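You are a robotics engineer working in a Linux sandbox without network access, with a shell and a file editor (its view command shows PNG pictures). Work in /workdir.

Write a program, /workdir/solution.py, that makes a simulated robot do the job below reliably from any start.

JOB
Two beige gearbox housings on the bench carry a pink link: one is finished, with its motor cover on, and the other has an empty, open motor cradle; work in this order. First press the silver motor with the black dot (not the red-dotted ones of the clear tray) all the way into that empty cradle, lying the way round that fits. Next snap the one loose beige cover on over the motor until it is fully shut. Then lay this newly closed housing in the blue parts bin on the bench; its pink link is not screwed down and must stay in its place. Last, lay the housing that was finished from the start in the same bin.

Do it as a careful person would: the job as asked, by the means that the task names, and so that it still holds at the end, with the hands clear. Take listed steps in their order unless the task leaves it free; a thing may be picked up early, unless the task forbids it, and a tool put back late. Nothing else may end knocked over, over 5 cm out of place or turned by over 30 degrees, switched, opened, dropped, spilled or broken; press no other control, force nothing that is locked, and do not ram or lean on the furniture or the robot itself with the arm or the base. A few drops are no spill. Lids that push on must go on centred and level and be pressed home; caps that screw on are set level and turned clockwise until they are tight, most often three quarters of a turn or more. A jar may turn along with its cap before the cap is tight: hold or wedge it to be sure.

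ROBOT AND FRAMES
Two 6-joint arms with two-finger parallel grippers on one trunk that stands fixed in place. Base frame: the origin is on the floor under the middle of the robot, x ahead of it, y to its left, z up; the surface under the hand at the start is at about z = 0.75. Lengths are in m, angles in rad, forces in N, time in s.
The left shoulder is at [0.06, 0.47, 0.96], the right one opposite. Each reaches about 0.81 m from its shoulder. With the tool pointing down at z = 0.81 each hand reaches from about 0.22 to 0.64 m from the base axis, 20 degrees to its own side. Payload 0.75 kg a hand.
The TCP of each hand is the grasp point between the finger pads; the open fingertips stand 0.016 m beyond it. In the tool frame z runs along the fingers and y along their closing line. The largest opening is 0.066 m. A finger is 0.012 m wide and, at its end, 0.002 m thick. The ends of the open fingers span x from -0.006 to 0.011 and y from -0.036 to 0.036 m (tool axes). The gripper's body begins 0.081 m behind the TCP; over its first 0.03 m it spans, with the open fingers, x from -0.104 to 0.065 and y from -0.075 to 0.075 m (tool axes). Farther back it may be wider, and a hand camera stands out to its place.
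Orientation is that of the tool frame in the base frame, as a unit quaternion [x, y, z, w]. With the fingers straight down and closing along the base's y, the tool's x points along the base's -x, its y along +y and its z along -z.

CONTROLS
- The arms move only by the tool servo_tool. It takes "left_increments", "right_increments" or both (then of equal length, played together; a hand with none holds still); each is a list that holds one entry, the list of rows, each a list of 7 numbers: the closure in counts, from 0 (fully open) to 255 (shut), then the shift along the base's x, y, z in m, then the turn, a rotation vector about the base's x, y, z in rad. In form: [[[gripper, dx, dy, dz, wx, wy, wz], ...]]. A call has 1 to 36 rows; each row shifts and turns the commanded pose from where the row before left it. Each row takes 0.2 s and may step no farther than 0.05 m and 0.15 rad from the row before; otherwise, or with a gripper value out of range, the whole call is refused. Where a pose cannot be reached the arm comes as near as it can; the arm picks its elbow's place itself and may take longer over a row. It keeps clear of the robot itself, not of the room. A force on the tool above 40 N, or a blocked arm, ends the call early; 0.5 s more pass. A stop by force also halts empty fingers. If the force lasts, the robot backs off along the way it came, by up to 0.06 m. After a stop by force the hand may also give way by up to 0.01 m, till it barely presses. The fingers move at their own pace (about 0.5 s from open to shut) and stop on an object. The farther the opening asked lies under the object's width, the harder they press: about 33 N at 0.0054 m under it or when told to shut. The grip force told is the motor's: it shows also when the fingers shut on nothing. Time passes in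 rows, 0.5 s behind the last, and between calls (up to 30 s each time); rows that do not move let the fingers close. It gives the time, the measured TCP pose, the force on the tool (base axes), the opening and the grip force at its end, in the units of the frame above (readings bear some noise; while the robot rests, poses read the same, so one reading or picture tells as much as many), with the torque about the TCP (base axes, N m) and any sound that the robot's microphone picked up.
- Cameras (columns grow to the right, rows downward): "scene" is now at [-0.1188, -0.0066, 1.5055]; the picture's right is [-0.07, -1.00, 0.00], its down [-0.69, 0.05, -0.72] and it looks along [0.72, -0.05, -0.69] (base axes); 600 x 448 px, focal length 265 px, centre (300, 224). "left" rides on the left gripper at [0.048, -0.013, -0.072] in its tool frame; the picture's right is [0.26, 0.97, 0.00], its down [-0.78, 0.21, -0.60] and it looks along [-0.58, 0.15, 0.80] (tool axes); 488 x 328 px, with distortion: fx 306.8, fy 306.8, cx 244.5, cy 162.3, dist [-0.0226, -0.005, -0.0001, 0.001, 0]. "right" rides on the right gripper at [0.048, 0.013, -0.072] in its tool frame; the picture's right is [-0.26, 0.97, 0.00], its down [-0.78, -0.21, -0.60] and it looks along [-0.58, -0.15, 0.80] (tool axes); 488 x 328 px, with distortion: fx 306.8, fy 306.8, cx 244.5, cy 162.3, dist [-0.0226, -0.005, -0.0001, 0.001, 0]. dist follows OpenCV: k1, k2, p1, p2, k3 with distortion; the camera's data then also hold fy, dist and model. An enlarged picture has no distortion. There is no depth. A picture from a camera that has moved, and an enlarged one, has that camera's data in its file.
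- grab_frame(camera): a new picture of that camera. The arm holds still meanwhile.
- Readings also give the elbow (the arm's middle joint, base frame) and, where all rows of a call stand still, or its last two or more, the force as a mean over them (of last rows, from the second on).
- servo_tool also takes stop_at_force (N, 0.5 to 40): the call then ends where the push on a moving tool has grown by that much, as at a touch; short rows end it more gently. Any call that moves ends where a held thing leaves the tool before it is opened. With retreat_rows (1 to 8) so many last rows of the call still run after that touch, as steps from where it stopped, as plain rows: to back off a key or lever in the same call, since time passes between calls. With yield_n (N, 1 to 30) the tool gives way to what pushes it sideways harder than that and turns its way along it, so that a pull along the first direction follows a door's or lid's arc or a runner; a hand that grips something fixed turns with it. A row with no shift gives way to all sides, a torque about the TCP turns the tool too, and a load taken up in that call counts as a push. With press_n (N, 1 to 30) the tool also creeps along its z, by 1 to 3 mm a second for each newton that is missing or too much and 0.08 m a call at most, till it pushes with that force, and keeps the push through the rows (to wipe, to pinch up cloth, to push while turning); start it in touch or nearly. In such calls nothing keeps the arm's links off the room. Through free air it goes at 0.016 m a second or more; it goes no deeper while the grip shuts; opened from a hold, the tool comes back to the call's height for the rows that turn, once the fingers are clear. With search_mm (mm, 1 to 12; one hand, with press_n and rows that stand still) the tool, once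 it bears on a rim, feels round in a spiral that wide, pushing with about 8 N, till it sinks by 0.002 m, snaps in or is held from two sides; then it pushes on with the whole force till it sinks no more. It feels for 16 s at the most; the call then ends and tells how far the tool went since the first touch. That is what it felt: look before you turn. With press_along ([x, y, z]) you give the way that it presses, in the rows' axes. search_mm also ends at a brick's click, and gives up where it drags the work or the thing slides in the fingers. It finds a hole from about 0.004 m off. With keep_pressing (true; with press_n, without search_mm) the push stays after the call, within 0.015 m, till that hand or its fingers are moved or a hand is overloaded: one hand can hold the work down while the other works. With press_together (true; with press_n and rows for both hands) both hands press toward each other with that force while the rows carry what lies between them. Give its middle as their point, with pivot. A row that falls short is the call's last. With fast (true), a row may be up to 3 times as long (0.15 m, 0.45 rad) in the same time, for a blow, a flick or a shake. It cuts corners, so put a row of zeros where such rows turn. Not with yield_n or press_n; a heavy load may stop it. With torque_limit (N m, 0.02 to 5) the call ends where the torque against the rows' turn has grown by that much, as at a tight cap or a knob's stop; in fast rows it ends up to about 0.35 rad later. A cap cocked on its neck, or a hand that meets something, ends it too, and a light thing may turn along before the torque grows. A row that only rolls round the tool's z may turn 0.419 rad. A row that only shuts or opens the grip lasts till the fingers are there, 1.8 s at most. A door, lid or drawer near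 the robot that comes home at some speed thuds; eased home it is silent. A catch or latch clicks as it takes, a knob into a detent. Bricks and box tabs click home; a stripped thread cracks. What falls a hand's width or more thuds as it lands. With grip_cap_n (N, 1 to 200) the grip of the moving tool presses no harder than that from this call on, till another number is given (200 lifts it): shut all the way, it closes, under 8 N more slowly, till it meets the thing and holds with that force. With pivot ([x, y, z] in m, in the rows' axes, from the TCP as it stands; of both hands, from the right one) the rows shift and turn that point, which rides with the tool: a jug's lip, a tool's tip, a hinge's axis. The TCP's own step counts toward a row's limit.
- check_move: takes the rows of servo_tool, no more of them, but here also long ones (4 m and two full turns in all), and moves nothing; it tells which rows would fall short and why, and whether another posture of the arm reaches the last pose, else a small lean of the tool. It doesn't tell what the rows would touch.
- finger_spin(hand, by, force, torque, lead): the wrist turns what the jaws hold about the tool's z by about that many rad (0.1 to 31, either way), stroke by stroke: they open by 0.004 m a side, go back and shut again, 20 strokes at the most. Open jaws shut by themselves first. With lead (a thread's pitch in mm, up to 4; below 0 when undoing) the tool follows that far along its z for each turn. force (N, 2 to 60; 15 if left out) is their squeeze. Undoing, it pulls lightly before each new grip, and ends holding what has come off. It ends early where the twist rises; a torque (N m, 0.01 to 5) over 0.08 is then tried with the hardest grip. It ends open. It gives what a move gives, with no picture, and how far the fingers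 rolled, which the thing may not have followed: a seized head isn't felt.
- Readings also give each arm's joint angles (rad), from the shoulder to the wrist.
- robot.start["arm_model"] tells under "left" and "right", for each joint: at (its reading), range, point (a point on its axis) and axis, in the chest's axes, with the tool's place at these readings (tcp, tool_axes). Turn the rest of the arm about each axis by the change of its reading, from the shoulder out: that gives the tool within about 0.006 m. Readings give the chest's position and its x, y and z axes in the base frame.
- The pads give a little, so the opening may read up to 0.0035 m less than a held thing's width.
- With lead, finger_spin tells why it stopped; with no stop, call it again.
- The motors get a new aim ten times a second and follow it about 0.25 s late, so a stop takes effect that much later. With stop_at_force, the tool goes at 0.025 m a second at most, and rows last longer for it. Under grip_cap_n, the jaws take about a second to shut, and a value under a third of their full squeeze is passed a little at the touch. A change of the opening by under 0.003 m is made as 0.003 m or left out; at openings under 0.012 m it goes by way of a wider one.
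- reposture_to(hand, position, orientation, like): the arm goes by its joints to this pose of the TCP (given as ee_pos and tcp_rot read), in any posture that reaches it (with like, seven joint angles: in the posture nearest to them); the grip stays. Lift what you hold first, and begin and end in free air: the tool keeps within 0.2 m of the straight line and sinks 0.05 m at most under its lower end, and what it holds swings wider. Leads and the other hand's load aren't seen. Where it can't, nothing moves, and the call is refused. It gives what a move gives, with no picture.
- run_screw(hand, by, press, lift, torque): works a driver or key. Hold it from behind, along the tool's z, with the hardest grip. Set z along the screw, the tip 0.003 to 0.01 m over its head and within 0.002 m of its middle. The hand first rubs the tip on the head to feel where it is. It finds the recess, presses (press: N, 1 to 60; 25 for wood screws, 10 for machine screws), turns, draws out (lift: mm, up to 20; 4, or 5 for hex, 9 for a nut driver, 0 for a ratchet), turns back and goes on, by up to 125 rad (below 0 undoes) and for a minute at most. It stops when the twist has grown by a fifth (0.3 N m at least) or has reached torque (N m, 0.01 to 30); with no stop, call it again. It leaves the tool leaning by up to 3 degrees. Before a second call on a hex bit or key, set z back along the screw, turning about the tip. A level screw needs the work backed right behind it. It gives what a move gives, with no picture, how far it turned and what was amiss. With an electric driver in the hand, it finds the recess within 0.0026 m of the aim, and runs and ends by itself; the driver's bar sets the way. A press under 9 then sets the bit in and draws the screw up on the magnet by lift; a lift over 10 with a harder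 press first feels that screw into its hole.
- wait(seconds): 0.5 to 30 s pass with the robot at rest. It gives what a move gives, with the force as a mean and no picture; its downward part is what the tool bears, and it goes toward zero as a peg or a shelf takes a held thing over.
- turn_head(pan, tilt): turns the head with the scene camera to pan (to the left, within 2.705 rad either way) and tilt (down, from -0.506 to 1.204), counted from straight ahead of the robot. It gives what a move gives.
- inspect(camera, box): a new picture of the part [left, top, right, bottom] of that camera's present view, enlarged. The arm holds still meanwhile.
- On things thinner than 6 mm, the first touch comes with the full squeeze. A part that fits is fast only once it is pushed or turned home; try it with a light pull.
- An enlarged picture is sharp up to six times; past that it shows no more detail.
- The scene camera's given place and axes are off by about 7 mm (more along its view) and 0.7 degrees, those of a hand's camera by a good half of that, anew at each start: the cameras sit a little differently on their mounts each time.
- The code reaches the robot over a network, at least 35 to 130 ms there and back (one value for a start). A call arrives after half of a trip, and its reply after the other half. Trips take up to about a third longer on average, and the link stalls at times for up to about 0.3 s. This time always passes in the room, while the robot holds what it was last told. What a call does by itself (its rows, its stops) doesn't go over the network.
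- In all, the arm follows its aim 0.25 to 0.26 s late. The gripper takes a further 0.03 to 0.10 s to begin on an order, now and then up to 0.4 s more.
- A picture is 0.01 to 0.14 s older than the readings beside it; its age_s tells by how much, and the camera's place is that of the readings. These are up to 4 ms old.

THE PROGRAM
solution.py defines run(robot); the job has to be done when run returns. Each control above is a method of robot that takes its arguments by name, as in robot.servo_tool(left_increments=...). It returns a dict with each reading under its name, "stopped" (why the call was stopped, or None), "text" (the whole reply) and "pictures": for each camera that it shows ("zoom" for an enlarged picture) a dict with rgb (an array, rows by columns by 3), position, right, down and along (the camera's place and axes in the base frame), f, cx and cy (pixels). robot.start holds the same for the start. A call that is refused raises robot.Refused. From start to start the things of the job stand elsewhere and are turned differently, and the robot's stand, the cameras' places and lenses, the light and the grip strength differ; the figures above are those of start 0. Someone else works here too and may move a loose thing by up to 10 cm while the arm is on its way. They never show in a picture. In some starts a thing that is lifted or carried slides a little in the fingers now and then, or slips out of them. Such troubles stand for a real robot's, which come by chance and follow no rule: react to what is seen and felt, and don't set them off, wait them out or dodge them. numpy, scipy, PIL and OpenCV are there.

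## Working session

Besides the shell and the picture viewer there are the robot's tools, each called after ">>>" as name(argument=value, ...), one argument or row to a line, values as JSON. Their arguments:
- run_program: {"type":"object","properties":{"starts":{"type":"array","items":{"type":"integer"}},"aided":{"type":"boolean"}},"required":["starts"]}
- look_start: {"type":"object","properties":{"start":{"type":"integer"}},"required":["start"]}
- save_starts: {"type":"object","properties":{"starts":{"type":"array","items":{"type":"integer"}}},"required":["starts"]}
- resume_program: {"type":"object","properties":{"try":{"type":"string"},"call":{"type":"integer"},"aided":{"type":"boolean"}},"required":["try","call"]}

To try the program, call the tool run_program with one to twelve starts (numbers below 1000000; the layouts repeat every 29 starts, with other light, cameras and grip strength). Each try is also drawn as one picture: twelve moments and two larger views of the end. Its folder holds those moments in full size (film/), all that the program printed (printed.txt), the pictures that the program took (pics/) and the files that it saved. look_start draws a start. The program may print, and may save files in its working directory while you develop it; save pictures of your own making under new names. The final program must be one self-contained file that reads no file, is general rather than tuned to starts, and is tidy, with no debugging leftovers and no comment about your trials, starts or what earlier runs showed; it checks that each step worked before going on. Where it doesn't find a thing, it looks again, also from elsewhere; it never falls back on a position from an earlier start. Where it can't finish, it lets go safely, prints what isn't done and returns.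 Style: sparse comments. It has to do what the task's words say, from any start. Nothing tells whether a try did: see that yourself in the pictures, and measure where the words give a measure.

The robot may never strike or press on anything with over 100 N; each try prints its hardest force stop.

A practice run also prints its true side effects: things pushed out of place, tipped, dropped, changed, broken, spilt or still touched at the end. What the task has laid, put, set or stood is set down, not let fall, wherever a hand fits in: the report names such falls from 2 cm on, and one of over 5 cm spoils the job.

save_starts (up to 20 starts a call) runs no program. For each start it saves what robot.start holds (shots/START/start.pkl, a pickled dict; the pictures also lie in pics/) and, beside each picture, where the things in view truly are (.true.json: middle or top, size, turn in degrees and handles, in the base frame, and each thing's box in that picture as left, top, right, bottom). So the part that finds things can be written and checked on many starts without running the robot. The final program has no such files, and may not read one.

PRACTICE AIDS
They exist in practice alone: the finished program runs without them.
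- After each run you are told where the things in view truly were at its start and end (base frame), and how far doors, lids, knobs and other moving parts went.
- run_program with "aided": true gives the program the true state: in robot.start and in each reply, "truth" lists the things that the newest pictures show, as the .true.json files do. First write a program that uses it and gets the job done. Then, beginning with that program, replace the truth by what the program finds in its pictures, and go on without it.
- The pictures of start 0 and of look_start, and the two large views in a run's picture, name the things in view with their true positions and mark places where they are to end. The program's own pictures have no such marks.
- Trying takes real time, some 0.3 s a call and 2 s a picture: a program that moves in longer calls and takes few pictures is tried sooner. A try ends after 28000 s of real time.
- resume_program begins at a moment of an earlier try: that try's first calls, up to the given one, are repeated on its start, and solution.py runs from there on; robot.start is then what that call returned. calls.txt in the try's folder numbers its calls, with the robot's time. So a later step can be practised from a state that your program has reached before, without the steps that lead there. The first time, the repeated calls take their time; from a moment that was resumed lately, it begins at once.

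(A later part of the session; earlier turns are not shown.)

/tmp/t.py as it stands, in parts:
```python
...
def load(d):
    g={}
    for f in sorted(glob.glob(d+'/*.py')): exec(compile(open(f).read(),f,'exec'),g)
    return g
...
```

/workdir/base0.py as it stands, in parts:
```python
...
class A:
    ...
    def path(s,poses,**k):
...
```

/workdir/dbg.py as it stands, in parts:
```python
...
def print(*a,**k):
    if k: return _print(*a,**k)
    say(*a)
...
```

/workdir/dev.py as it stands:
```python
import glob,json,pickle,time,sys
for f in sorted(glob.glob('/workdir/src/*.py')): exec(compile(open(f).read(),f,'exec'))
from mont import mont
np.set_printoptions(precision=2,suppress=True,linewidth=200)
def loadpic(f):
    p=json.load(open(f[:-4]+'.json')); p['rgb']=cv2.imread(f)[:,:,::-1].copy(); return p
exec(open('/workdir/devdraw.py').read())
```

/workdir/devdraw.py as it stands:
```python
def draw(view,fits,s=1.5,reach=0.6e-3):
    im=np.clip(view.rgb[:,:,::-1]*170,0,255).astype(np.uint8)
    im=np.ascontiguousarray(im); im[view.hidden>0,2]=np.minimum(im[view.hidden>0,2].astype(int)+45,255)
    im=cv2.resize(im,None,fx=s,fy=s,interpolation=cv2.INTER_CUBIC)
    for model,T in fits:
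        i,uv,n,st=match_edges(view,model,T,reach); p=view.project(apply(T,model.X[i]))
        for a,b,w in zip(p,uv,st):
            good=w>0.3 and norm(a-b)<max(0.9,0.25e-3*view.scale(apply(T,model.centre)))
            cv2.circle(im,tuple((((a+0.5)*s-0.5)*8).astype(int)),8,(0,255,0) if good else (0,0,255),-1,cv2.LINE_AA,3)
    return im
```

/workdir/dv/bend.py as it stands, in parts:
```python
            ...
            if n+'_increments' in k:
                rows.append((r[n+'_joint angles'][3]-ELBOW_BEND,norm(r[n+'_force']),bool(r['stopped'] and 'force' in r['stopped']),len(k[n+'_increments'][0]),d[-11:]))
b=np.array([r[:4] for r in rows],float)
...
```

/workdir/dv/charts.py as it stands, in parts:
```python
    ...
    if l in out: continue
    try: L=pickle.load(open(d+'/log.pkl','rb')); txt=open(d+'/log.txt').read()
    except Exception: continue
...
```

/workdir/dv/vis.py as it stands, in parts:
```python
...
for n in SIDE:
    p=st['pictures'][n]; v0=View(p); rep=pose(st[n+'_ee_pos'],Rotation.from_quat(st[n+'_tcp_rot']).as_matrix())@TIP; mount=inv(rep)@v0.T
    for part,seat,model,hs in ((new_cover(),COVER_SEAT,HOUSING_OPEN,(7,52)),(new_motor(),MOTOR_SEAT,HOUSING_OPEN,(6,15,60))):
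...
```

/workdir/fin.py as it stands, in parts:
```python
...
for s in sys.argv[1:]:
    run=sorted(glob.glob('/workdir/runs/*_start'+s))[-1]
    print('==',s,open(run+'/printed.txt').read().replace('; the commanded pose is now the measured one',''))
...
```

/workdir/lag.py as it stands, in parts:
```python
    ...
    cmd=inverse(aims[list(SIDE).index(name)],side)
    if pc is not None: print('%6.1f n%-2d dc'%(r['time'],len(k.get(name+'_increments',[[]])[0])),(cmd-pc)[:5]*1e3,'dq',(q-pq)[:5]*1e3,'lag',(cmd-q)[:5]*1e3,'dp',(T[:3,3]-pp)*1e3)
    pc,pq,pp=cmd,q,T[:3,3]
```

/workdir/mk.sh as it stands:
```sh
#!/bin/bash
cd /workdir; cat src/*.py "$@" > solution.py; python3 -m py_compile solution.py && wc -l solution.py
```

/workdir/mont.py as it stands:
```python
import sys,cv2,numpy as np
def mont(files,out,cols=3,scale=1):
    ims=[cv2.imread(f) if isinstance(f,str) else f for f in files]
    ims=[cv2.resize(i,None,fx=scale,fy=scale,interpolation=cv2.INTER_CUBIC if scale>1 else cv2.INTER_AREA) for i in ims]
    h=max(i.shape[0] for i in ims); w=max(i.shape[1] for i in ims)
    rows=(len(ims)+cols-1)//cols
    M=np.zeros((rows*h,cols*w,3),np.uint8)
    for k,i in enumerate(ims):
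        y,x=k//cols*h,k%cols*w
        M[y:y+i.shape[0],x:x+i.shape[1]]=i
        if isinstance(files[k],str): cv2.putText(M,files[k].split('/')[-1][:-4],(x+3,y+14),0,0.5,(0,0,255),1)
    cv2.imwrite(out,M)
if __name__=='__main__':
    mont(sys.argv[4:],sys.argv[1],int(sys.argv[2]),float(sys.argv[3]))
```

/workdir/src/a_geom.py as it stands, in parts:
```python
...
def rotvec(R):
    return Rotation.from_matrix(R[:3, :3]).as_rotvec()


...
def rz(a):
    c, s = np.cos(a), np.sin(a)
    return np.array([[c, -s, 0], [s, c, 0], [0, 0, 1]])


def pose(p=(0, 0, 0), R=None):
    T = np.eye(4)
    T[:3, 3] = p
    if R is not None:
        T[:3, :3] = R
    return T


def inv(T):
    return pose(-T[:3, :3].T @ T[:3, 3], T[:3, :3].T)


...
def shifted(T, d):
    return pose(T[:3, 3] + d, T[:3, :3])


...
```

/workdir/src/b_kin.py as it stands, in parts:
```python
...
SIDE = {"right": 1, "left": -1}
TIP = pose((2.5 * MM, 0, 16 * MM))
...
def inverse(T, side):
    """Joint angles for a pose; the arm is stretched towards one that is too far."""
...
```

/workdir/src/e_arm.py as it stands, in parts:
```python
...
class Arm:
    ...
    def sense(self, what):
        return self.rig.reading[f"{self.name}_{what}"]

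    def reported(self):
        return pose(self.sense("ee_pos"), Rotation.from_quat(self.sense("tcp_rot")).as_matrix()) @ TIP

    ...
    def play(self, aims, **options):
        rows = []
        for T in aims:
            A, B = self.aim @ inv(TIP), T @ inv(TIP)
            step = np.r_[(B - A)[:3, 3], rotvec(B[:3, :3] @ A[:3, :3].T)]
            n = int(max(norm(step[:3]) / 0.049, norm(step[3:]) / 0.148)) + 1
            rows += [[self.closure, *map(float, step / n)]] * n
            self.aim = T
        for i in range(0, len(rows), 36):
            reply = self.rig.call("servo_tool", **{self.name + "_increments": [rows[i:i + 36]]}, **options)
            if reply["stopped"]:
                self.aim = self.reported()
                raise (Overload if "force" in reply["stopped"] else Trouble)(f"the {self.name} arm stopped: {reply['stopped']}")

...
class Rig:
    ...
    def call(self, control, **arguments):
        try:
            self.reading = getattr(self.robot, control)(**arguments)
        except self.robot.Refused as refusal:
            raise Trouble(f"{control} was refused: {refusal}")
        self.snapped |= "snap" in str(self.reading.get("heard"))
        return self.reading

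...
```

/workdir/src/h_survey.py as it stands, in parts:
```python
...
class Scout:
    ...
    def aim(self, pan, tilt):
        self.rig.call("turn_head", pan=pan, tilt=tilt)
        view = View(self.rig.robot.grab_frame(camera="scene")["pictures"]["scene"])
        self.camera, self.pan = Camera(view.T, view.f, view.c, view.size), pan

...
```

```bash
cd /workdir && awk '$1>=340 && $1<=490' runs/049_start393/log.txt | cut -c1-210
```

```text
 348.3 let_go 0.057 z 759.9 
 350.7 lay left (407.0 92.3 754.0 | 165.1 t0.0) 
 350.7 sight left housing  (407.4 90.9 754.5 | 165.1 t0.3) v55 HOUSING_SHUT 0.82/100 
 350.7 stow_fresh DONE cpu 13.9
 350.7 fetch_bin DONE 
 350.7 glance (441.9 80.6 750.0 | 74.6 t0.8) v56 BIN 0.67/411 
 350.7 route finished left cost 6.8 tilt 0 mk 0 w52 -> (474.6 74.3 754.0 | 165.1 t0.0) last=True 
 359.2 sight left blue bin (439.8 78.3 750.0 | 75.4 t0.2) v57 BIN 1.00/87 
 359.2 route finished left cost 6.9 tilt 0 mk 0 w52 -> (474.8 73.2 754.0 | 165.4 t0.0) last=True 
 363.4 sight left finished (276.4 188.7 749.8 | -154.0 t0.6) v58 HOUSING_SHUT 0.98/362 
 368.9 sight left finished (276.9 188.4 749.9 | -153.9 t0.5) v59 HOUSING_SHUT 0.93/335 
 378.4 take finished width 0.051 hold (-0.5 -11.0 3.9 | 105.4 t0.3) 
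 382.8 glance (441.7 80.4 750.0 | 74.8 t0.2) v60 BIN 0.66/411 
 382.8 feel [ 0.19  0.07 -0.96] [ 0.61 -0.3   0.45] v61 HOUSING_SHUT 0.88/311 
 384.1 !! stopped in row 3 (left hand): the force on the tool passed its limit at 40 N (the readings are from after the stop); the commanded pose is now the measured one []
 384.1 lay TROUBLE the left arm stopped: stopped in row 3 (left hand): the force on the tool passed its limit at 40 N (the readings are from after the stop); the commanded pose is now the measured one v61 HOUSI
 384.1 stow_finished TROUBLE the left arm stopped: stopped in row 3 (left hand): the force on the tool passed its limit at 40 N (the readings are from after the stop); the commanded pose is now the measured one
 384.1 the left arm stopped: stopped in row 3 (left hand): the force on the tool passed its limit at 40 N (the readings are from after the stop); the commanded pose is now the measured one
 404.1 let_go 0.057 z 753.9 
 406.4 lay left (277.0 188.3 750.0 | -153.9 t0.0) 
 409.4 identify blue bin True (439.5 80.2 750.0 | 74.9 t0.0) v63 BIN 0.97/411 
 409.4 identify finished housing True (274.1 188.6 750.0 | -154.7 t0.0) v64 HOUSING_SHUT 0.94/486 HOUSING_OPEN 0.51/504 
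 409.4 recover DONE 
 409.4 fetch_bin DONE 
 409.4 glance (441.7 80.4 750.0 | 74.8 t0.2) v65 BIN 0.63/411 
 409.4 route finished left cost 8.4 tilt 7 mk 0 w52 -> (476.2 70.3 754.0 | 164.9 t0.0) last=True 
 417.9 sight left blue bin (438.7 77.3 750.0 | 75.4 t0.0) v66 BIN 1.00/44 
 417.9 route finished left cost 8.5 tilt 7 mk 0 w52 -> (475.5 67.7 754.0 | 165.4 t0.0) last=True 
 422.9 sight left finished (274.8 189.5 750.1 | -154.2 t0.5) v67 HOUSING_SHUT 0.92/170 
 426.4 sight left finished (275.1 189.3 750.3 | -154.0 t0.5) v68 HOUSING_SHUT 0.84/167 
 437.8 take finished width 0.051 hold (-0.5 -9.7 5.2 | -93.0 t7.2) 
 443.4 stow_finished TROUBLE the left hand does not get to its place v68 HOUSING_SHUT 0.84/167
 443.4 the left hand does not get to its place
 445.7 recover TROUBLE the left hand does not get to its place v68 HOUSING_SHUT 0.84/167
 445.7 the left hand does not get to its place
 447.2 recover TROUBLE there is no place to put the finished housing down v68 HOUSING_SHUT 0.84/167
 447.2 there is no place to put the finished housing down
 457.1 recover TROUBLE the left hand does not get to its place v68 HOUSING_SHUT 0.84/167
 457.1 the left hand does not get to its place
 458.7 recover TROUBLE there is no place to put the finished housing down v68 HOUSING_SHUT 0.84/167
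 458.7 there is no place to put the finished housing down
 462.4 recover TROUBLE there is no place to put the finished housing down v68 HOUSING_SHUT 0.84/167
 462.4 there is no place to put the finished housing down
 466.1 recover TROUBLE there is no place to put the finished housing down v68 HOUSING_SHUT 0.84/167
 466.1 there is no place to put the finished housing down
 472.0 recover TROUBLE the left hand does not get to its place v68 HOUSING_SHUT 0.84/167
 472.0 the left hand does not get to its place
 475.4 recover TROUBLE the left hand does not get to its place v68 HOUSING_SHUT 0.84/167
 475.4 the left hand does not get to its place
 476.1 !! stopped in row 1 (left hand): the arm was blocked; the commanded pose is now the measured one []
 476.1 the left arm stopped: stopped in row 1 (left hand): the arm was blocked; the commanded pose is now the measured one
 479.7 !! stopped in row 1 (left hand): the arm was blocked; the commanded pose is now the measured one []
 479.7 recover TROUBLE the left arm stopped: stopped in row 1 (left hand): the arm was blocked; the commanded pose is now the measured one v68 HOUSING_SHUT 0.84/167
 479.7 the left arm stopped: stopped in row 1 (left hand): the arm was blocked; the commanded pose is now the measured one
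 481.1 !! stopped in row 2 (left hand): the arm was blocked; the commanded pose is now the measured one []
 482.2 !! None ['heard: thud']
 482.2 let_go 0.057 z 965.9 
 483.6 !! stopped in row 3 (left hand): the arm was blocked; the commanded pose is now the measured one []
 483.6 take TROUBLE the left arm stopped: stopped in row 3 (left hand): the arm was blocked; the commanded pose is now the measured one v68 HOUSING_SHUT 0.84/167
 483.6 slide_bin TROUBLE the left arm stopped: stopped in row 3 (left hand): the arm was blocked; the commanded pose is now the measured one v68 HOUSING_SHUT 0.84/167
 483.6 return_bin TROUBLE the left arm stopped: stopped in row 3 (left hand): the arm was blocked; the commanded pose is now the measured one v68 HOUSING_SHUT 0.84/167
 483.6 the left arm stopped: stopped in row 3 (left hand): the arm was blocked; the commanded pose is now the measured one
```

```bash
cd /workdir && cat > jt.py <<'E'
import sys; sys.path.insert(0,'/workdir')
from dev import *
run='/workdir/runs/'+sys.argv[1]
L=pickle.load(open(run+'/log.pkl','rb')); t0,t1=float(sys.argv[2]),float(sys.argv[3]); name=sys.argv[4]; side=SIDE[name]
np.set_printoptions(precision=2,suppress=True,linewidth=220)
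for c,k,r,aims in L['calls']:
    if not t0<=r['time']<=t1: continue
    T=pose(r[name+'_ee_pos'],Rotation.from_quat(r[name+'_tcp_rot']).as_matrix())@TIP
    A=aims[list(SIDE).index(name)]
    print('%6.1f n%-2d'%(r['time'],len(k.get(name+'_increments',[[]])[0])),'q',np.array(r[name+'_joint angles']),'cmd',inverse(A,side),'p',(T[:3,3]*1e3).round(),'F',np.array(r[name+'_force']).round(),'STOP' if r['stopped'] else '')
E
python3 jt.py 049_start393 377 484 left
```

```text
 378.4 n4  q [ 0.85  0.41  0.    2.1   0.07  0.69 -0.27] cmd [ 0.85  0.41  2.1   0.07  0.67 -0.27] p [278. 209. 756.] F [ 1. -1. -0.] 
 382.8 n19 q [ 0.7   0.98  0.    0.65  0.08  1.57 -1.12] cmd [ 0.7   0.95  0.68  0.07  1.54 -1.12] p [484.  93. 844.] F [ 20. -17.   2.] 
 384.1 n3  q [ 0.7   0.97  0.    0.68  0.08  1.55 -1.13] cmd [ 0.71  0.93  0.72  0.08  1.51 -1.13] p [482.  92. 841.] F [-23.  19.  -4.] STOP
 385.8 n5  q [ 0.7   0.95  0.    0.66  0.07  1.56 -1.12] cmd [ 0.71  0.94  0.66  0.07  1.56 -1.12] p [486.  90. 857.] F [ 18. -15.   2.] 
 389.2 n14 q [ 0.85  0.14  0.    2.04  0.05  0.97 -0.26] cmd [ 0.85  0.15  2.06  0.07  0.94 -0.28] p [280. 205. 863.] F [ 5. -6.  1.] 
 390.1 n2  q [ 0.86  0.17  0.    2.04  0.04  0.97 -0.26] cmd [ 0.85  0.2   2.06  0.07  0.94 -0.28] p [278. 208. 853.] F [ 2. -2.  6.] 
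 391.1 n2  q [ 0.85  0.17  0.    2.04  0.07  0.97 -0.25] cmd [ 0.83  0.18  2.06  0.1   0.94 -0.28] p [276. 206. 853.] F [ 4. -6.  3.] 
 392.0 n2  q [ 0.85  0.17  0.    2.04  0.07  0.97 -0.25] cmd [ 0.84  0.18  2.06  0.1   0.94 -0.28] p [276. 206. 853.] F [ 4. -5.  3.] 
 393.2 n3  q [ 0.84  0.17  0.    2.04  0.07  0.98 -0.27] cmd [ 0.84  0.17  2.06  0.09  0.95 -0.3 ] p [276. 209. 853.] F [ 10. -11.  -2.] 
 395.7 n9  q [ 0.85  0.36  0.    2.13  0.07  0.69 -0.27] cmd [ 0.84  0.38  2.12  0.1   0.68 -0.31] p [273. 215. 765.] F [-1.  1. -3.] 
 396.7 n2  q [ 0.85  0.37  0.    2.11  0.07  0.69 -0.27] cmd [ 0.84  0.4   2.1   0.1   0.68 -0.32] p [278. 210. 766.] F [-9. 10.  4.] 
 397.6 n2  q [ 0.84  0.37  0.    2.11  0.08  0.69 -0.28] cmd [ 0.83  0.41  2.1   0.12  0.68 -0.32] p [278. 209. 766.] F [-10.   9.   4.] 
 398.6 n2  q [ 0.84  0.37  0.    2.11  0.08  0.69 -0.28] cmd [ 0.83  0.41  2.1   0.12  0.68 -0.32] p [279. 209. 766.] F [-2.  1.  5.] 
 399.6 n2  q [ 0.84  0.37  0.    2.11  0.09  0.69 -0.29] cmd [ 0.83  0.41  2.1   0.12  0.68 -0.32] p [278. 209. 765.] F [-5.  4.  5.] 
 400.6 n2  q [ 0.84  0.38  0.    2.11  0.09  0.69 -0.29] cmd [ 0.83  0.41  2.1   0.12  0.68 -0.32] p [278. 209. 765.] F [ 1. -2.  4.] 
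 401.6 n2  q [ 0.84  0.38  0.    2.11  0.09  0.7  -0.29] cmd [ 0.83  0.4   2.1   0.12  0.68 -0.32] p [277. 210. 765.] F [-6.  7. -1.] 
 403.1 n5  q [ 0.85  0.4   0.    2.11  0.07  0.68 -0.28] cmd [ 0.84  0.42  2.1   0.12  0.66 -0.32] p [276. 210. 756.] F [-3.  4.  0.] 
 404.1 n2  q [ 0.85  0.4   0.    2.11  0.08  0.67 -0.28] cmd [ 0.84  0.42  2.1   0.12  0.66 -0.32] p [276. 208. 756.] F [-4.  4. -2.] 
 406.4 n9  q [ 0.84  0.16  0.    2.03  0.09  0.98 -0.3 ] cmd [ 0.84  0.18  2.04  0.12  0.96 -0.32] p [275. 205. 856.] F [-2.  1. -1.] 
 409.4 n12 q [-0.02 -0.25  0.    2.28  0.09  1.14 -0.84] cmd [-0.03 -0.21  2.29  0.1   1.12 -0.86] p [304. 459. 917.] F [-6.  0.  2.] 
 417.9 n27 q [0.64 0.99 0.   0.7  0.19 1.54 1.94] cmd [0.64 0.92 0.81 0.2  1.44 1.92] p [485.  98. 827.] F [-17.  13.  -5.] 
 422.9 n20 q [0.83 0.26 0.   2.15 0.15 0.72 2.75] cmd [0.84 0.26 2.18 0.13 0.64 2.78] p [274. 203. 796.] F [-2.  0. -3.] 
 424.5 n4  q [0.82 0.28 0.   2.22 0.14 0.6  2.75] cmd [0.84 0.28 2.25 0.12 0.51 2.78] p [273. 213. 778.] F [ 5. -6. -5.] 
 425.4 n2  q [0.82 0.28 0.   2.22 0.15 0.58 2.77] cmd [0.84 0.28 2.25 0.12 0.5  2.81] p [276. 211. 779.] F [ 5. -4. -4.] 
 426.4 n2  q [0.82 0.28 0.   2.22 0.15 0.58 2.77] cmd [0.84 0.28 2.25 0.12 0.5  2.81] p [276. 211. 779.] F [ 4. -4. -4.] 
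 427.5 n2  q [0.82 0.28 0.   2.22 0.15 0.58 2.78] cmd [0.84 0.29 2.25 0.12 0.5  2.82] p [276. 210. 779.] F [-2.  1.  0.] 
 428.5 n2  q [0.82 0.28 0.   2.22 0.15 0.58 2.79] cmd [0.84 0.28 2.25 0.12 0.5  2.82] p [277. 210. 779.] F [ 0.  0. -4.] 
 430.1 n5  q [0.82 0.34 0.   2.23 0.15 0.52 2.75] cmd [0.84 0.34 2.26 0.12 0.43 2.79] p [275. 214. 757.] F [-1.  1. -5.] 
 431.0 n2  q [0.82 0.34 0.   2.23 0.15 0.51 2.78] cmd [0.84 0.36 2.24 0.12 0.43 2.82] p [277. 212. 758.] F [-6.  7.  5.] 
 432.0 n2  q [0.82 0.34 0.   2.23 0.15 0.51 2.78] cmd [0.84 0.36 2.24 0.12 0.43 2.82] p [278. 212. 758.] F [-5.  7.  4.] 
 432.9 n2  q [0.83 0.34 0.   2.22 0.15 0.51 2.79] cmd [0.84 0.37 2.24 0.12 0.43 2.82] p [277. 211. 758.] F [-7.  9.  6.] 
 433.9 n2  q [0.83 0.34 0.   2.22 0.16 0.51 2.77] cmd [0.84 0.37 2.24 0.12 0.43 2.82] p [277. 210. 757.] F [-5.  5.  4.] 
 434.9 n2  q [0.82 0.34 0.   2.22 0.16 0.51 2.77] cmd [0.84 0.36 2.24 0.12 0.43 2.82] p [278. 210. 757.] F [-3.  1. -0.] 
 435.8 n2  q [0.82 0.34 0.   2.22 0.15 0.51 2.77] cmd [0.84 0.36 2.24 0.12 0.43 2.82] p [278. 210. 757.] F [-1.  3. -2.] 
 437.8 n4  q [0.82 0.34 0.   2.22 0.15 0.51 2.78] cmd [0.84 0.36 2.24 0.12 0.43 2.82] p [278. 210. 757.] F [0. 2. 2.] 
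 442.2 n19 q [0.67 0.98 0.   0.67 0.16 1.5  2.  ] cmd [0.67 0.9  0.82 0.16 1.38 1.99] p [491.  81. 839.] F [ 2. -2.  0.] 
 443.4 n3  q [0.67 1.05 0.   0.54 0.15 1.55 2.01] cmd [0.67 0.96 0.72 0.15 1.4  2.01] p [502.  75. 839.] F [-29.  23.  -3.] 
 444.1 n5  q [0.67 1.16 0.   0.27 0.14 1.67 2.04] cmd [0.67 1.03 0.54 0.14 1.5  2.02] p [514.  68. 856.] F [-13.  11.   1.] 
 444.9 n15 q [0.67 1.18 0.   0.24 0.14 1.68 2.05] cmd [0.83 0.07 2.2  0.11 0.72 2.82] p [514.  67. 851.] F [ 3. -2.  1.] 
 445.7 n8  q [0.67 1.19 0.   0.28 0.14 1.65 2.05] cmd [0.67 1.14 0.42 0.12 1.56 2.07] p [513.  68. 836.] F [ 14. -10.  -4.] 
 447.2 n5  q [0.67 1.17 0.   0.32 0.14 1.67 2.05] cmd [0.67 1.16 0.42 0.12 1.6  2.08] p [506.  75. 835.] F [ 8. -6. -1.] 
 451.8 n7  q [0.67 1.15 0.   0.37 0.13 1.68 2.04] cmd [0.67 1.16 0.42 0.11 1.64 2.08] p [500.  81. 832.] F [ 18. -13.  -1.] 
 456.0 n17 q [ 0.85 -0.04  0.    2.16  0.04  0.82  2.87] cmd [0.83 0.06 2.22 0.1  0.71 2.84] p [283. 204. 894.] F [ 3. -5.  5.] 
 457.1 n3  q [ 0.86 -0.12  0.    2.16 -0.02  0.82  2.9 ] cmd [ 0.83 -0.06  2.22  0.04  0.71  2.88] p [292. 203. 923.] F [  2.   0. -11.] 
 458.7 n5  q [ 0.87 -0.21  0.    2.09 -0.07  0.86  2.9 ] cmd [ 0.84 -0.16  2.18 -0.02  0.76  2.89] p [303. 196. 975.] F [ 1. -3.  0.] 
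 462.4 n6  q [ 0.88 -0.26  0.    2.   -0.1   0.9   2.88] cmd [ 0.85 -0.24  2.11 -0.06  0.8   2.9 ] p [ 316.  187. 1028.] F [ 4. -7.  5.] 
 466.1 n6  q [ 0.88 -0.29  0.    1.89 -0.13  0.92  2.85] cmd [ 0.86 -0.29  2.01 -0.1   0.83  2.87] p [ 329.  178. 1084.] F [ 1. -1.  2.] 
 469.8 n6  q [ 0.89 -0.29  0.    1.76 -0.16  0.94  2.82] cmd [ 0.86 -0.31  1.9  -0.13  0.86  2.84] p [ 343.  167. 1138.] F [ 1. -1.  2.] 
 471.2 n30 q [ 0.87 -0.23  0.    2.28 -0.39  0.4   2.99] cmd [0.81 0.08 2.21 0.12 0.71 2.82] p [339. 185. 969.] F [ 4.  2. 10.] 
 472.0 n7  q [ 0.86 -0.23  0.    2.29 -0.44  0.34  2.97] cmd [ 0.84 -0.23  2.32 -0.38  0.3   2.97] p [348. 181. 975.] F [12. -6.  6.] 
 473.8 n6  q [ 0.84 -0.27  0.    2.27 -0.42  0.3   2.96] cmd [ 0.82 -0.25  2.29 -0.34  0.29  2.87] p [ 355.  177. 1001.] F [-2.  1. -1.] 
 474.6 n23 q [ 0.83 -0.24  0.    2.31 -0.51  0.24  2.94] cmd [0.69 0.13 2.15 0.21 0.78 2.2 ] p [356. 181. 984.] F [ 5.  4. 13.] 
 475.4 n8  q [ 0.82 -0.24  0.    2.31 -0.52  0.23  2.94] cmd [ 0.78 -0.22  2.34 -0.48  0.16  2.91] p [358. 181. 984.] F [ 8.  2. 12.] 
 476.1 n8  q [ 0.82 -0.24  0.    2.31 -0.52  0.23  2.93] cmd [ 0.77 -0.25  2.3  -0.35  0.2   2.76] p [358. 181. 984.] F [-1.  2. -4.] STOP
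 478.2 n8  q [ 0.77 -0.25  0.    2.31 -0.33  0.19  2.73] cmd [ 0.77 -0.25  2.3  -0.35  0.2   2.76] p [369. 186. 993.] F [-4.  3. -2.] 
 479.0 n17 q [ 0.75 -0.2   0.    2.36 -0.6   0.1   2.85] cmd [0.77 0.11 2.18 0.15 0.74 2.79] p [372. 193. 966.] F [ 5.  2. 12.] 
 479.7 n9  q [ 0.75 -0.2   0.    2.36 -0.64  0.1   2.85] cmd [ 0.72 -0.16  2.36 -0.56  0.04  2.81] p [373. 194. 965.] F [ 0.  2. -2.] STOP
 481.1 n5  q [ 0.74 -0.18  0.    2.37 -0.82  0.07  2.86] cmd [ 0.75  0.61  2.44 -3.06  0.81 -0.98] p [375. 193. 961.] F [3. 0. 1.] STOP
 482.2 n2  q [ 0.74 -0.18  0.    2.37 -0.8   0.07  2.86] cmd [ 0.74 -0.19  2.37 -0.85  0.07  2.89] p [374. 193. 960.] F [ 1.  2. -2.] 
 483.6 n13 q [ 0.79 -0.08  0.    2.32 -0.86  0.15  2.92] cmd [0.86 0.57 1.44 0.12 1.16 2.15] p [376. 184. 930.] F [ 6. -9. -0.] STOP
```

```bash
cd /workdir && python3 - <<'E'
import pickle,glob,re,collections
L=pickle.load(open('runs/049_start393/log.pkl','rb'))
for c,k,r,aims in L['calls']:
    if any(abs(r['time']-t)<0.06 for t in (382.8,409.4,417.9,442.2,444.9,476.1)):
        print(r['time'],c,list(r.keys()) if abs(r['time']-444.9)<.06 else ''); print('   ',[l[:400] for l in r['text'].split('\n') if not re.match(r'(left|right)_|time|chest|head',l)])
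# every kind of remark seen in any run
C=collections.Counter(); ex={}
for f in sorted(glob.glob('runs/04*/log.pkl')):
    L=pickle.load(open(f,'rb'))
    for c,k,r,aims in L['calls']:
        for l in r['text'].split('\n'):
            if re.match(r'(left|right)_|time|chest|head',l): continue
            key=re.sub(r'-?[\d.]+','#',l)[:110].replace('left','H').replace('right','H'); C[key]+=1; ex.setdefault(key,[]).append((f[5:-8],r['time']))
for k,n in C.most_common(40): print(n,k,ex[k][:4] if n<60 else '')
E
```

```text
382.8 servo_tool 
    ["left joints allow a turn about the tool's z of: [1.92, -4.189]"]
409.4 servo_tool 
    ["left joints allow a turn about the tool's z of: [2.094, -3.84]", 'stops so far: 1, the hardest at 40 N']
417.9 servo_tool 
    ["left joints allow a turn about the tool's z of: [4.887, -1.047]", 'stops so far: 1, the hardest at 40 N']
442.2 servo_tool 
    ["left joints allow a turn about the tool's z of: [5.061, -1.047]", 'stops so far: 1, the hardest at 40 N']
444.9 servo_tool ['stopped', 'text', 'time', 'left_ee_pos', 'left_tcp_rot', 'left_force', 'left_ft_torque', 'left_width', 'left_grip_force', 'left_joint angles', 'left_elbow', 'left hand out of reach, approached as far as the arm can', 'right_ee_pos', 'right_tcp_rot', 'right_force', 'right_ft_torque', 'right_width', 'right_grip_force', 'right_joint angles', 'right_elbow', "left joints allow a turn about the tool's z of", 'chest position', 'chest axes', 'head pan, tilt', 'stops so far']
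    ['left hand out of reach, approached as far as the arm can: row 1 (row 1: the arm is stretched; short by 0.007 m and 0.017 rad)', "left joints allow a turn about the tool's z of: [5.061, -0.873]", 'stops so far: 1, the hardest at 40 N']
476.1 servo_tool 
    ["left joints allow a turn about the tool's z of: [5.934, -0.175]", 'stops so far: 2, the hardest at 40 N', 'stopped in row 1 (left hand): the arm was blocked; the commanded pose is now the measured one']
7359 H joints allow a turn about the tool's z of: [#, #] 
186 stops so far: #, the hardest at # N 
56 heard: snap [('040_start81', 176.9), ('040_start81', 282.3), ('040_start84', 178.8), ('040_start84', 271.3)]
8 H hand out of reach, approached as far as the arm can: row # (row #: joint # at its end (# is at the should [('049_start393', 471.2), ('049_start393', 472.0), ('049_start393', 474.6), ('049_start393', 475.4)]
4 stopped in row # (H hand): the held thing H the tool; the commanded pose is now the measured one [('043_start1030', 428.8), ('043_start83', 300.8), ('045_start104', 149.6), ('046_start109', 481.7)]
4 stopped in row # (H hand): the arm was blocked; the commanded pose is now the measured one [('049_start393', 476.1), ('049_start393', 479.7), ('049_start393', 481.1), ('049_start393', 483.6)]
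3 H hand out of reach, approached as far as the arm can: row # (row #: the arm is stretched; short by # m and [('049_start393', 444.1), ('049_start393', 444.9), ('049_start393', 445.7)]
2 stopped in row # (H hand): the force on the tool passed its limit at # N (the readings are from after the  [('045_start101', 425.5), ('045_start101', 504.4)]
1 stopped in row # (H hand): the force on the tool passed its limit at # N (the readings are from after the s [('049_start393', 384.1)]
1 heard: thud [('049_start393', 482.2)]
```

```bash
cd /workdir && grep -n " 38[2-6]\.[0-9] s" runs/049_start393/calls.txt; cat > exp30.py <<'E'

np.set_printoptions(precision=1,suppress=True,linewidth=200)
def run(robot):
    rig=Rig(robot); arm=rig.arms[1]; arm.closure=255
    def rep(tag):
        R=arm.reported(); print(tag,'t%.1f'%rig.reading['time'],'dp',(R-arm.aim)[:3,3]*1e3,'rot',rotvec(R[:3,:3]@arm.aim[:3,:3].T)*1e3,'q',np.round(arm.sense('joint angles'),2).tolist(),'w',arm.sense('width'))
    def rolltest():
        A=arm.aim.copy()
        for a in (0.3,0,1.5,3.0,1.5,0):
            arm.play([pose(A[:3,3],rz(a*SG)@A[:3,:3])]*3); rep('  roll %.1f'%a)
    SG=1
    print(robot.start['text'][-400:])
    arm.aim=arm.reported(); rep('stop')
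    arm.play([shifted(arm.aim,(-0.06,0.06,0.03))]*3); rep('back')
    rolltest()
    P=arm.aim@inv(TIP); q=list(arm.sense('joint angles'))
    r=rig.call('reposture_to',hand='left',position=P[:3,3].tolist(),orientation=Rotation.from_matrix(P[:3,:3]).as_quat().tolist(),like=q)
    print([l for l in r['text'].split('\n') if not l.startswith(('left_','right_'))]); rep('repost')
    arm.play([arm.aim]*3); rep('still')
    rolltest()
    r=rig.call('reposture_to',hand='left',position=P[:3,3].tolist(),orientation=Rotation.from_matrix(P[:3,:3]).as_quat().tolist(),like=q)
    rep('repost2')
    r=rig.call('reposture_to',hand='left',position=P[:3,3].tolist(),orientation=Rotation.from_matrix(P[:3,:3]).as_quat().tolist(),like=q)
    rep('repost3')
    rolltest()
    print(robot.check_move(left_increments=[[[255,0.5,0,0,0,0,0]]])['text'])
E
./mk.sh exp30.py
```

```text
235:235 382.8 s servo_tool
236:236 382.8 s inspect
237:237 382.9 s inspect
238:238 384.1 s servo_tool
239:239 385.8 s servo_tool
1943 solution.py
```

>>> resume_program(
  try="049_start393",
  call=238,
)

```text
start 393: the program ran to its end; ended at 436 s after 24 calls; force stops 1, the hardest at 40 N; side effects: parts bin was pushed out of place; housing is still touched; picture: runs/050_start393/film.png
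truly, at the start (base frame, m): black-dotted motor middle [0.268, 0.008, 0.757], turned -152.0 degrees; motor cradle of the housing with a loose link top [0.316, -0.126, 0.752], turned 27.0 degrees; housing with a loose link middle [0.346, -0.151, 0.761], turned 27.0 degrees; pin bin top [0.533, 0.079, 0.754], turned -105.0 degrees; closed motor housing middle [0.277, 0.187, 0.761], turned -155.0 degrees; motor cover middle [0.297, 0.15, 0.767], turned -155.0 degrees; motor cover middle [0.37, 0.1, 0.756], turned 90.0 degrees; crank link middle [0.351, -0.13, 0.767], turned 27.0 degrees; bare housing middle [0.511, 0.246, 0.761], turned 81.0 degrees; pin bin middle [0.533, 0.079, 0.787], turned -105.0 degrees; reject dish middle [0.49, -0.165, 0.762], turned 90.0 degrees; marker pen middle [0.56, -0.17, 0.759], turned 102.0 degrees; screw tray middle [0.565, 0.375, 0.758], turned 93.0 degrees; parts scale middle [0.545, -0.37, 0.759], turned 90.0 degrees; bare housing middle [0.509, 0.497, 0.761], turned 94.0 degrees; toy motor middle [0.675, -0.144, 0.772], turned 91.0 degrees
truly, at the end (base frame, m): motor cradle of the housing with a loose link top [0.414, 0.061, 0.756], turned 165.0 degrees; housing with a loose link middle [0.408, 0.099, 0.765], turned 165.0 degrees; pin bin top [0.444, 0.088, 0.754], turned -105.0 degrees; closed motor housing middle [0.414, 0.138, 0.867], turned 164.0 degrees; motor cover middle [0.405, 0.098, 0.872], turned 164.0 degrees; pin bin middle [0.444, 0.088, 0.787], turned -105.0 degrees; motor cover middle [0.4, 0.059, 0.771], turned 165.0 degrees; bare housing middle [0.511, 0.246, 0.761], turned 81.0 degrees; screw tray middle [0.565, 0.375, 0.758], turned 93.0 degrees; parts scale middle [0.545, -0.37, 0.759], turned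 90.0 degrees; ink pad middle [0.525, -0.625, 0.758], turned 90.0 degrees; rubber stamp middle [0.6, -0.52, 0.789], turned -180.0 degrees; reject dish middle [0.49, -0.165, 0.762], turned 90.0 degrees; marker pen middle [0.56, -0.17, 0.759], turned 102.0 degrees; toy motor middle [0.675, -0.119, 0.772], turned 92.0 degrees; bare housing middle [0.509, 0.497, 0.761], turned 94.0 degrees
truly, parts that move: parts scale tare button slides from 0 (shut) to 2 (open) mm: -0 at the start, -0 to -0 on the way, -0 at the end; supply switch slides from 0 (shut) to 9 (open) mm: 9 at the start, 9 to 9 on the way, 9 at the end
 q [0.7, 0.51, 0.0, 1.45, 0.04, 1.15, 0.35] w 0.051
  roll 3.0 t394.9 dp [-1.8  2.1 -0.9] rot [43.1 44.1  0.5] q [0.75, 0.5, 0.0, 1.44, -0.08, 1.2, 1.95] w 0.051
  roll 1.5 t398.1 dp [-2.8  1.8 -6.4] rot [49.6 14.8 -0.8] q [0.7, 0.5, 0.0, 1.46, 0.04, 1.15, 0.36] w 0.051
  roll 0.0 t401.3 dp [0.5 0.6 6.6] rot [-7.6 -6.   6.1] q [0.69, 0.55, 0.0, 1.33, 0.08, 1.31, -1.16] w 0.051
['time: 402.1', 'chest position: [0.0001, -0.0001, 0.9599]', 'chest axes: [[1.0, 0.0, 0.0], [0.0, 1.0, 0.0], [0.0, 0.0, 1.0]]', 'head pan, tilt: [0.049, 0.702]', 'stops so far: 1, the hardest at 40 N']
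repost t402.1 dp [-0.4  1.5 -2.1] rot [6.1 2.1 2.5] q [0.69, 0.57, 0.0, 1.33, 0.08, 1.31, -1.16] w 0.051
still t403.2 dp [-0.5  1.5 -2.5] rot [6.1 2.1 2.5] q [0.69, 0.57, 0.0, 1.33, 0.08, 1.31, -1.16] w 0.051
  roll 0.3 t404.8 dp [-2.  -0.1 -7.9] rot [ 15.6  14.7 -10.1] q [0.69, 0.57, 0.0, 1.35, 0.09, 1.28, -0.88] w 0.051
  roll 0.0 t406.4 dp [-2.2  3.3 -6.4] rot [12.7 17.2 10.4] q [0.69, 0.58, 0.0, 1.34, 0.08, 1.31, -1.15] w 0.051
  roll 1.5 t409.5 dp [ -3.5   3.4 -22. ] rot [29.8 42.2 -4.6] q [0.69, 0.52, 0.0, 1.48, 0.08, 1.12, 0.32] w 0.051
  roll 3.0 t412.7 dp [ -5.8   4.9 -18.1] rot [26.2 30.3 -6. ] q [0.75, 0.5, 0.0, 1.51, -0.08, 1.1, 1.95] w 0.051
  roll 1.5 t415.9 dp [ -6.    4.2 -16.5] rot [22.9 25.2 -1.8] q [0.69, 0.5, 0.0, 1.5, 0.07, 1.1, 0.33] w 0.051
  roll 0.0 t419.0 dp [-2.2  3.5 -6.9] rot [10.6 13.1  7.8] q [0.69, 0.57, 0.0, 1.34, 0.08, 1.3, -1.16] w 0.051
repost2 t419.8 dp [-2.2  3.4 -7. ] rot [10.6 13.1  7.8] q [0.69, 0.57, 0.0, 1.34, 0.08, 1.3, -1.16] w 0.051
repost3 t420.5 dp [-2.2  3.3 -7. ] rot [10.5 13.   5. ] q [0.69, 0.57, 0.0, 1.34, 0.08, 1.3, -1.16] w 0.051
  roll 0.3 t422.1 dp [-2.4  0.5 -9.8] rot [15.6 20.5 -7.4] q [0.68, 0.57, 0.0, 1.35, 0.1, 1.28, -0.88] w 0.051
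  roll 0.0 t423.7 dp [-2.5  3.2 -6.5] rot [12.2 14.3  7.7] q [0.69, 0.57, 0.0, 1.34, 0.08, 1.31, -1.15] w 0.051
  roll 1.5 t426.8 dp [ -3.8   4.  -21.8] rot [26.5 34.7 -2.2] q [0.69, 0.52, 0.0, 1.49, 0.08, 1.11, 0.33] w 0.051
  roll 3.0 t430.0 dp [ -5.6   3.9 -17.9] rot [21.6 29.7 -3.4] q [0.75, 0.5, 0.0, 1.51, -0.08, 1.1, 1.95] w 0.051
  roll 1.5 t433.2 dp [ -5.6   3.9 -15.3] rot [25.1 27.   2.1] q [0.69, 0.5, 0.0, 1.5, 0.07, 1.11, 0.34] w 0.051
  roll 0.0 t436.3 dp [-3.   3.4 -6.8] rot [14.1  8.2  3.6] q [0.69, 0.57, 0.0, 1.35, 0.08, 1.3, -1.16] w 0.051
left hand would fall short: row 1 (row 1: the arm is stretched; short by 0.379 m and 0.0 rad; no clear posture reaches the last pose from here)
```

```bash
cd /workdir && head -20 runs/050_start393/printed.txt | cut -c1-200
```

```text
39]
left joints allow a turn about the tool's z of: [1.92, -4.189]
chest position: [0.0001, -0.0001, 0.9599]
chest axes: [[1.0, 0.0, 0.0], [0.0, 1.0, 0.0], [0.0, 0.0, 1.0]]
head pan, tilt: [0.049, 0.702]
stops so far: 1, the hardest at 40 N
stopped in row 3 (left hand): the force on the tool passed its limit at 40 N (the readings are from after the stop); the commanded pose is now the measured one
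stop t384.1 dp [0. 0. 0.] rot [0. 0. 0.] q [0.7, 0.97, 0.0, 0.68, 0.08, 1.55, -1.13] w 0.051
back t385.5 dp [-1.2  0.1 -8.8] rot [16.6 17.9  0.2] q [0.69, 0.59, 0.0, 1.32, 0.08, 1.32, -1.16] w 0.051
  roll 0.3 t387.1 dp [-0.5 -0.5 -8.6] rot [21.6 12.2 -4.6] q [0.69, 0.58, 0.0, 1.34, 0.09, 1.28, -0.87] w 0.051
  roll 0.0 t388.6 dp [-2.   1.9 -6.5] rot [ 7.9 16.1  2.2] q [0.69, 0.58, 0.0, 1.33, 0.08, 1.31, -1.16] w 0.051
  roll 1.5 t391.8 dp [ 0.5  2.3 -8.4] rot [45.6 15.2 -5.1] q [0.7, 0.51, 0.0, 1.45, 0.04, 1.15, 0.35] w 0.051
  roll 3.0 t394.9 dp [-1.8  2.1 -0.9] rot [43.1 44.1  0.5] q [0.75, 0.5, 0.0, 1.44, -0.08, 1.2, 1.95] w 0.051
  roll 1.5 t398.1 dp [-2.8  1.8 -6.4] rot [49.6 14.8 -0.8] q [0.7, 0.5, 0.0, 1.46, 0.04, 1.15, 0.36] w 0.051
  roll 0.0 t401.3 dp [0.5 0.6 6.6] rot [-7.6 -6.   6.1] q [0.69, 0.55, 0.0, 1.33, 0.08, 1.31, -1.16] w 0.051
['time: 402.1', 'chest position: [0.0001, -0.0001, 0.9599]', 'chest axes: [[1.0, 0.0, 0.0], [0.0, 1.0, 0.0], [0.0, 0.0, 1.0]]', 'head pan, tilt: [0.049, 0.702]', 'stops so far: 1, the hardest at 40 N'
repost t402.1 dp [-0.4  1.5 -2.1] rot [6.1 2.1 2.5] q [0.69, 0.57, 0.0, 1.33, 0.08, 1.31, -1.16] w 0.051
still t403.2 dp [-0.5  1.5 -2.5] rot [6.1 2.1 2.5] q [0.69, 0.57, 0.0, 1.33, 0.08, 1.31, -1.16] w 0.051
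  roll 0.3 t404.8 dp [-2.  -0.1 -7.9] rot [ 15.6  14.7 -10.1] q [0.69, 0.57, 0.0, 1.35, 0.09, 1.28, -0.88] w 0.051
  roll 0.0 t406.4 dp [-2.2  3.3 -6.4] rot [12.7 17.2 10.4] q [0.69, 0.58, 0.0, 1.34, 0.08, 1.31, -1.15] w 0.051
```

```bash
cd /workdir && cat dv/plan3.py; python3 - <<'E'
import pickle,glob,numpy as np
rows=[]
for f in sorted(glob.glob('/workdir/runs/04*/log.pkl')):
    L=pickle.load(open(f,'rb')); m=9
    for c,k,r,aims in L['calls']:
        for n in ('left','right'):
            if n+'_increments' in k:
                b=r[n+'_joint angles'][3]-0.1974; F=np.hypot(*r[n+'_force'][:2]); rows.append((b,F)); m=min(m,b)
    print(f.split('/')[-2][4:].replace('start','s'),'%.2f'%m,end='; ')
R=np.array(rows); print()
for lo in np.arange(0.3,1.2,0.1):
    s=(R[:,0]>=lo)&(R[:,0]<lo+0.1)
    if s.any(): print('bend %.1f n=%d F50 %.0f F95 %.0f max %.0f'%(lo,s.sum(),*np.percentile(R[s,1],[50,95,100])))
E
```

```text
exec(open('/workdir/dv/plan.py').read().split("if __name__")[0])
def ps(T): return '(%.0f %.0f %.0f)'%(*T[:2,3]*1e3,np.degrees(yaw_of(T)))
CH=pickle.load(open('/workdir/dv/charts.pkl','rb'))
def setup(s,seed,gone=True):
    job=mock(s); r=CH.get(s,CH[1])[0]; c=Chart(View(r,r['T'],r['white']).without([SLAB]))
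    job.scout.edge=c.near_edge()
    edge=0.262 if s in (0,25) else 0.225
    c.odd[(CELLS[...,0]>edge+0.002)&(CELLS[...,0]<0.4)]=False
    for t in (job.fresh,job.finished,job.motor,job.cover):
        m=c.patch(apply(t.T,t.skin),0.028)&(CELLS[...,0]>edge); c.odd[m]=False
    c.odd[c.patch(apply(job.bin.T,job.bin.skin),0.03)]=False
    job.scout.chart=c; job.scout.survey=lambda *a:[]
    if gone: job.loose=[job.bin,job.fresh,job.finished]
    rng=np.random.default_rng(seed*100+s)
    if seed:
        for t in job.loose[1:]:
            far=0.1 if rng.random()<0.5 else 0.025 if t is job.fresh else 0
            for _ in range(100):
                a=rng.uniform(0,7); d=far*rng.uniform(0.4,1)
                S=lying(t.T[0,3]+d*np.cos(a),t.T[1,3]+d*np.sin(a),yaw_of(t.T)+rng.normal()*3*far)
                sk=apply(S,t.skin)
                if S[0,3]>edge+0.01 and S[0,3]<0.47 and min(b.gap(sk) for b in job.boxes(t))>0.015 and not job.bin.covers(S) and not (c.odd&c.patch(sk,0.005)&(CELLS[...,0]>0.3)).any():
                    t.put(S); break
    if seed>=10:
        d=np.array([rng.choice([-0.02,0.03]),rng.choice([-0.02,0.02]),0])
        for a in job.arms: a.error[6:]=d*rng.uniform(0,0.6)
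        for t in job.loose: t.put(shifted(t.T,d*t.T[0,3]/0.55))
        k=np.round(d[:2]*0.5/CELL).astype(int); c.odd=np.roll(c.odd,k,(0,1)); job.scout.edge=c.near_edge()
    return job
def sim(job):
    out=[]
    def take(thing,planner):
        p,last=planner()
        if p is None: raise Trouble('no way '+thing.name)
        out.append('%s:%s %.1f t%.0f%s'%(thing.name[:3],p.arm.name[0],p.cost,np.degrees(np.arcsin(p.grip.G[2,0])),'' if last else ps(p.goal))); job.cur=thing; return p,last
    job.take=take
    def leg(p,last): job.cur.put(p.goal)
    job.leg=leg
    def slide(goal):
        if not [1 for (arm,grip),cost in holds(job.arms,job.bin,job.bin.T,job.boxes(job.bin)).items() if job.bin.T[0,:3]@grip.G[:3,3]<-0.05 and effort(arm,goal@grip.G,grip.release,job.boxes(job.bin))<np.inf]: raise Trouble('no slide')
        p=job.plan_slide(goal); out.append('%s %.1f'%(p.arm.name[0],p.cost)); out.append('pull %.0f'%(apart(goal,job.bin.T)[0]*1e3)); job.bin_home=job.bin.T if job.bin_home is None else job.bin_home; job.bin.put(goal)
    job.slide_bin=slide
    return out
if __name__=='__main__':
  for seed in map(int,sys.argv[1].split(',')):
   for s in (map(int,sys.argv[2:]) if sys.argv[2:] else range(29)):
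    job=setup(s,seed); out=sim(job); t0=time.time(); head='%d/%d %s %s:'%(s,seed,ps(job.fresh.T),ps(job.finished.T))
    for h in (job.fresh,job.finished):
      for attempt in range(3):
        try:
            job.keep_free=[]
            job.fetch_bin()
            a,g=job.bring(h,lambda:job.route(h,lambda arm:[job.bin.T@S for S in job.berths(h)])); job.loose.remove(h); job.bin.contents[h]=inv(job.bin.T)@g
            break
        except Trouble as e: out.append('! '+str(e))
      else: out.append('FAILED'); break
    print(head,' | '.join(out),'%.0fs'%(time.time()-t0),flush=True)
s81 0.58; s83 1.30; s84 0.55; s85 0.36; s86 0.50; s87 0.46; s1001 0.47; s1007 0.64; s1023 0.59; s1025 0.51; s1030 0.46; s83 0.39; s112 0.47; s116 0.47; s83 0.36; s94 0.51; s101 0.38; s102 0.94; s103 0.59; s104 0.45; s105 0.59; s106 0.66; s102 0.37; s107 0.52; s108 0.48; s109 0.38; s131 0.46; s98 0.39; s393 0.04; 
bend 0.3 n=17 F50 7 F95 35 max 38
bend 0.4 n=62 F50 19 F95 33 max 38
bend 0.5 n=313 F50 13 F95 29 max 36
bend 0.6 n=378 F50 14 F95 29 max 36
bend 0.7 n=433 F50 10 F95 26 max 33
bend 0.8 n=589 F50 10 F95 24 max 29
bend 0.9 n=480 F50 8 F95 20 max 27
bend 1.0 n=408 F50 7 F95 18 max 24
bend 1.1 n=364 F50 7 F95 18 max 24
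```

```bash
cd /workdir && python3 - <<'E'
import pickle,glob,numpy as np,re
for f in sorted(glob.glob('/workdir/runs/04[3-6]*/log.pkl')):
    L=pickle.load(open(f,'rb')); ev=[]
    log=[(float(l.split()[0]),l.split()[1:4]) for l in open(f[:-3]+'txt') if re.match(r' *[\d.]+ [a-z]',l)]
    out={}
    for c,k,r,aims in L['calls']:
        for n in ('left','right'):
            if n+'_increments' in k:
                b=r[n+'_joint angles'][3]-0.1974; F=np.hypot(*r[n+'_force'][:2])
                if b<0.52:
                    nx=next((w for t,w in log if t>=r['time']-0.06),['end']); key=nx[0]+'-'+''.join(x[:3] for x in nx[1:] if x.isalpha())
                    o=out.setdefault(key,[9,0,0]); o[0]=min(o[0],b); o[1]=max(o[1],F); o[2]=r[n+'_ee_pos'][2]
    print(f.split('/')[-2][4:],' '.join('%s(%.2f %.0fN z%.2f)'%(k,*v) for k,v in out.items()))
E
```

```text
start1001 sight-rigblu(0.47 26N z0.86)
start1007 
start1023 
start1025 sight-rigblu(0.51 6N z0.85)
start1030 sight-lefblu(0.46 33N z0.86) take-blubin(0.52 15N z0.82)
start83 let_go-z(0.45 27N z0.82) lay-rig(0.50 25N z0.83) sight-rigblu(0.39 23N z0.85)
start112 sight-rigblu(0.47 19N z0.86)
start116 sight-lefblu(0.47 17N z0.85)
start83 sight-rigcov(0.36 34N z0.81) sight-rigblu(0.40 25N z0.86)
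start94 sight-rigblu(0.51 30N z0.87)
start101 sight-lefblu(0.39 5N z0.83) take-blubin(0.45 35N z0.82) stow_fresh-TROthe(0.44 20N z0.86) let_go-z(0.38 26N z0.85) sight-rigblu(0.48 18N z0.86) glance-(0.38 25N z0.85) lay-rig(0.49 26N z0.86)
start102 
start103 
start104 sight-rigblu(0.45 14N z0.86)
start105 
start106 
start102 sight-lefblu(0.37 31N z0.86) let_go-z(0.52 8N z0.82)
start107 
start108 sight-rigcov(0.48 27N z0.82) lay-rig(0.52 25N z0.86)
start109 sight-rigcov(0.38 27N z0.81)
start131 sight-lefblu(0.46 23N z0.86) take-blubin(0.50 31N z0.84)
start98 sight-lefblu(0.49 24N z0.85) sight-rigblu(0.47 26N z0.85) glance-(0.41 12N z0.87) let_go-z(0.42 22N z0.86) lay-rig(0.39 7N z0.86)
```

```bash
cd /workdir && grep -n "Overload\|stretched" src/*.py dbg.py dv/*.py | cut -c1-170; sed -n 1,32p src/a_geom.py; grep -n "Overload" -B1 -A3 src/a_geom.py
```

```text
src/a_geom.py:20:class Overload(Trouble):
src/b_kin.py:27:    """Joint angles for a pose; the arm is stretched towards one that is too far."""
src/b_kin.py:44:    """How far, in rad, a posture stays from the joints' limits and from a stretched elbow or wrist."""
src/e_arm.py:59:    def stretched(self):
src/e_arm.py:60:        """With the elbow nearly stretched, the joints' friction alone can read as an overload."""
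src/e_arm.py:75:                raise (Overload if "force" in reply["stopped"] else Trouble)(f"the {self.name} arm stopped: {reply['stopped']}")
src/e_arm.py:171:            except Overload:
src/e_arm.py:172:                if not self.stretched():
src/i_job.py:183:            except Overload:
src/i_job.py:184:                if not arm.stretched():
import contextlib
import copy
import functools
import itertools

import cv2
import numpy as np
from scipy.optimize import least_squares
from scipy.spatial.transform import Rotation

MM = 0.001
BENCH = 0.75
UP = np.array([0.0, 0.0, 1.0])


class Trouble(Exception):
    pass


class Overload(Trouble):
    pass


# ---------------------------------------------------------------- poses

def rot(v):
    return cv2.Rodrigues(np.asarray(v, float))[0]


def rotvec(R):
    return Rotation.from_matrix(R[:3, :3]).as_rotvec()

19-
20:class Overload(Trouble):
21-    pass
22-
23-
```

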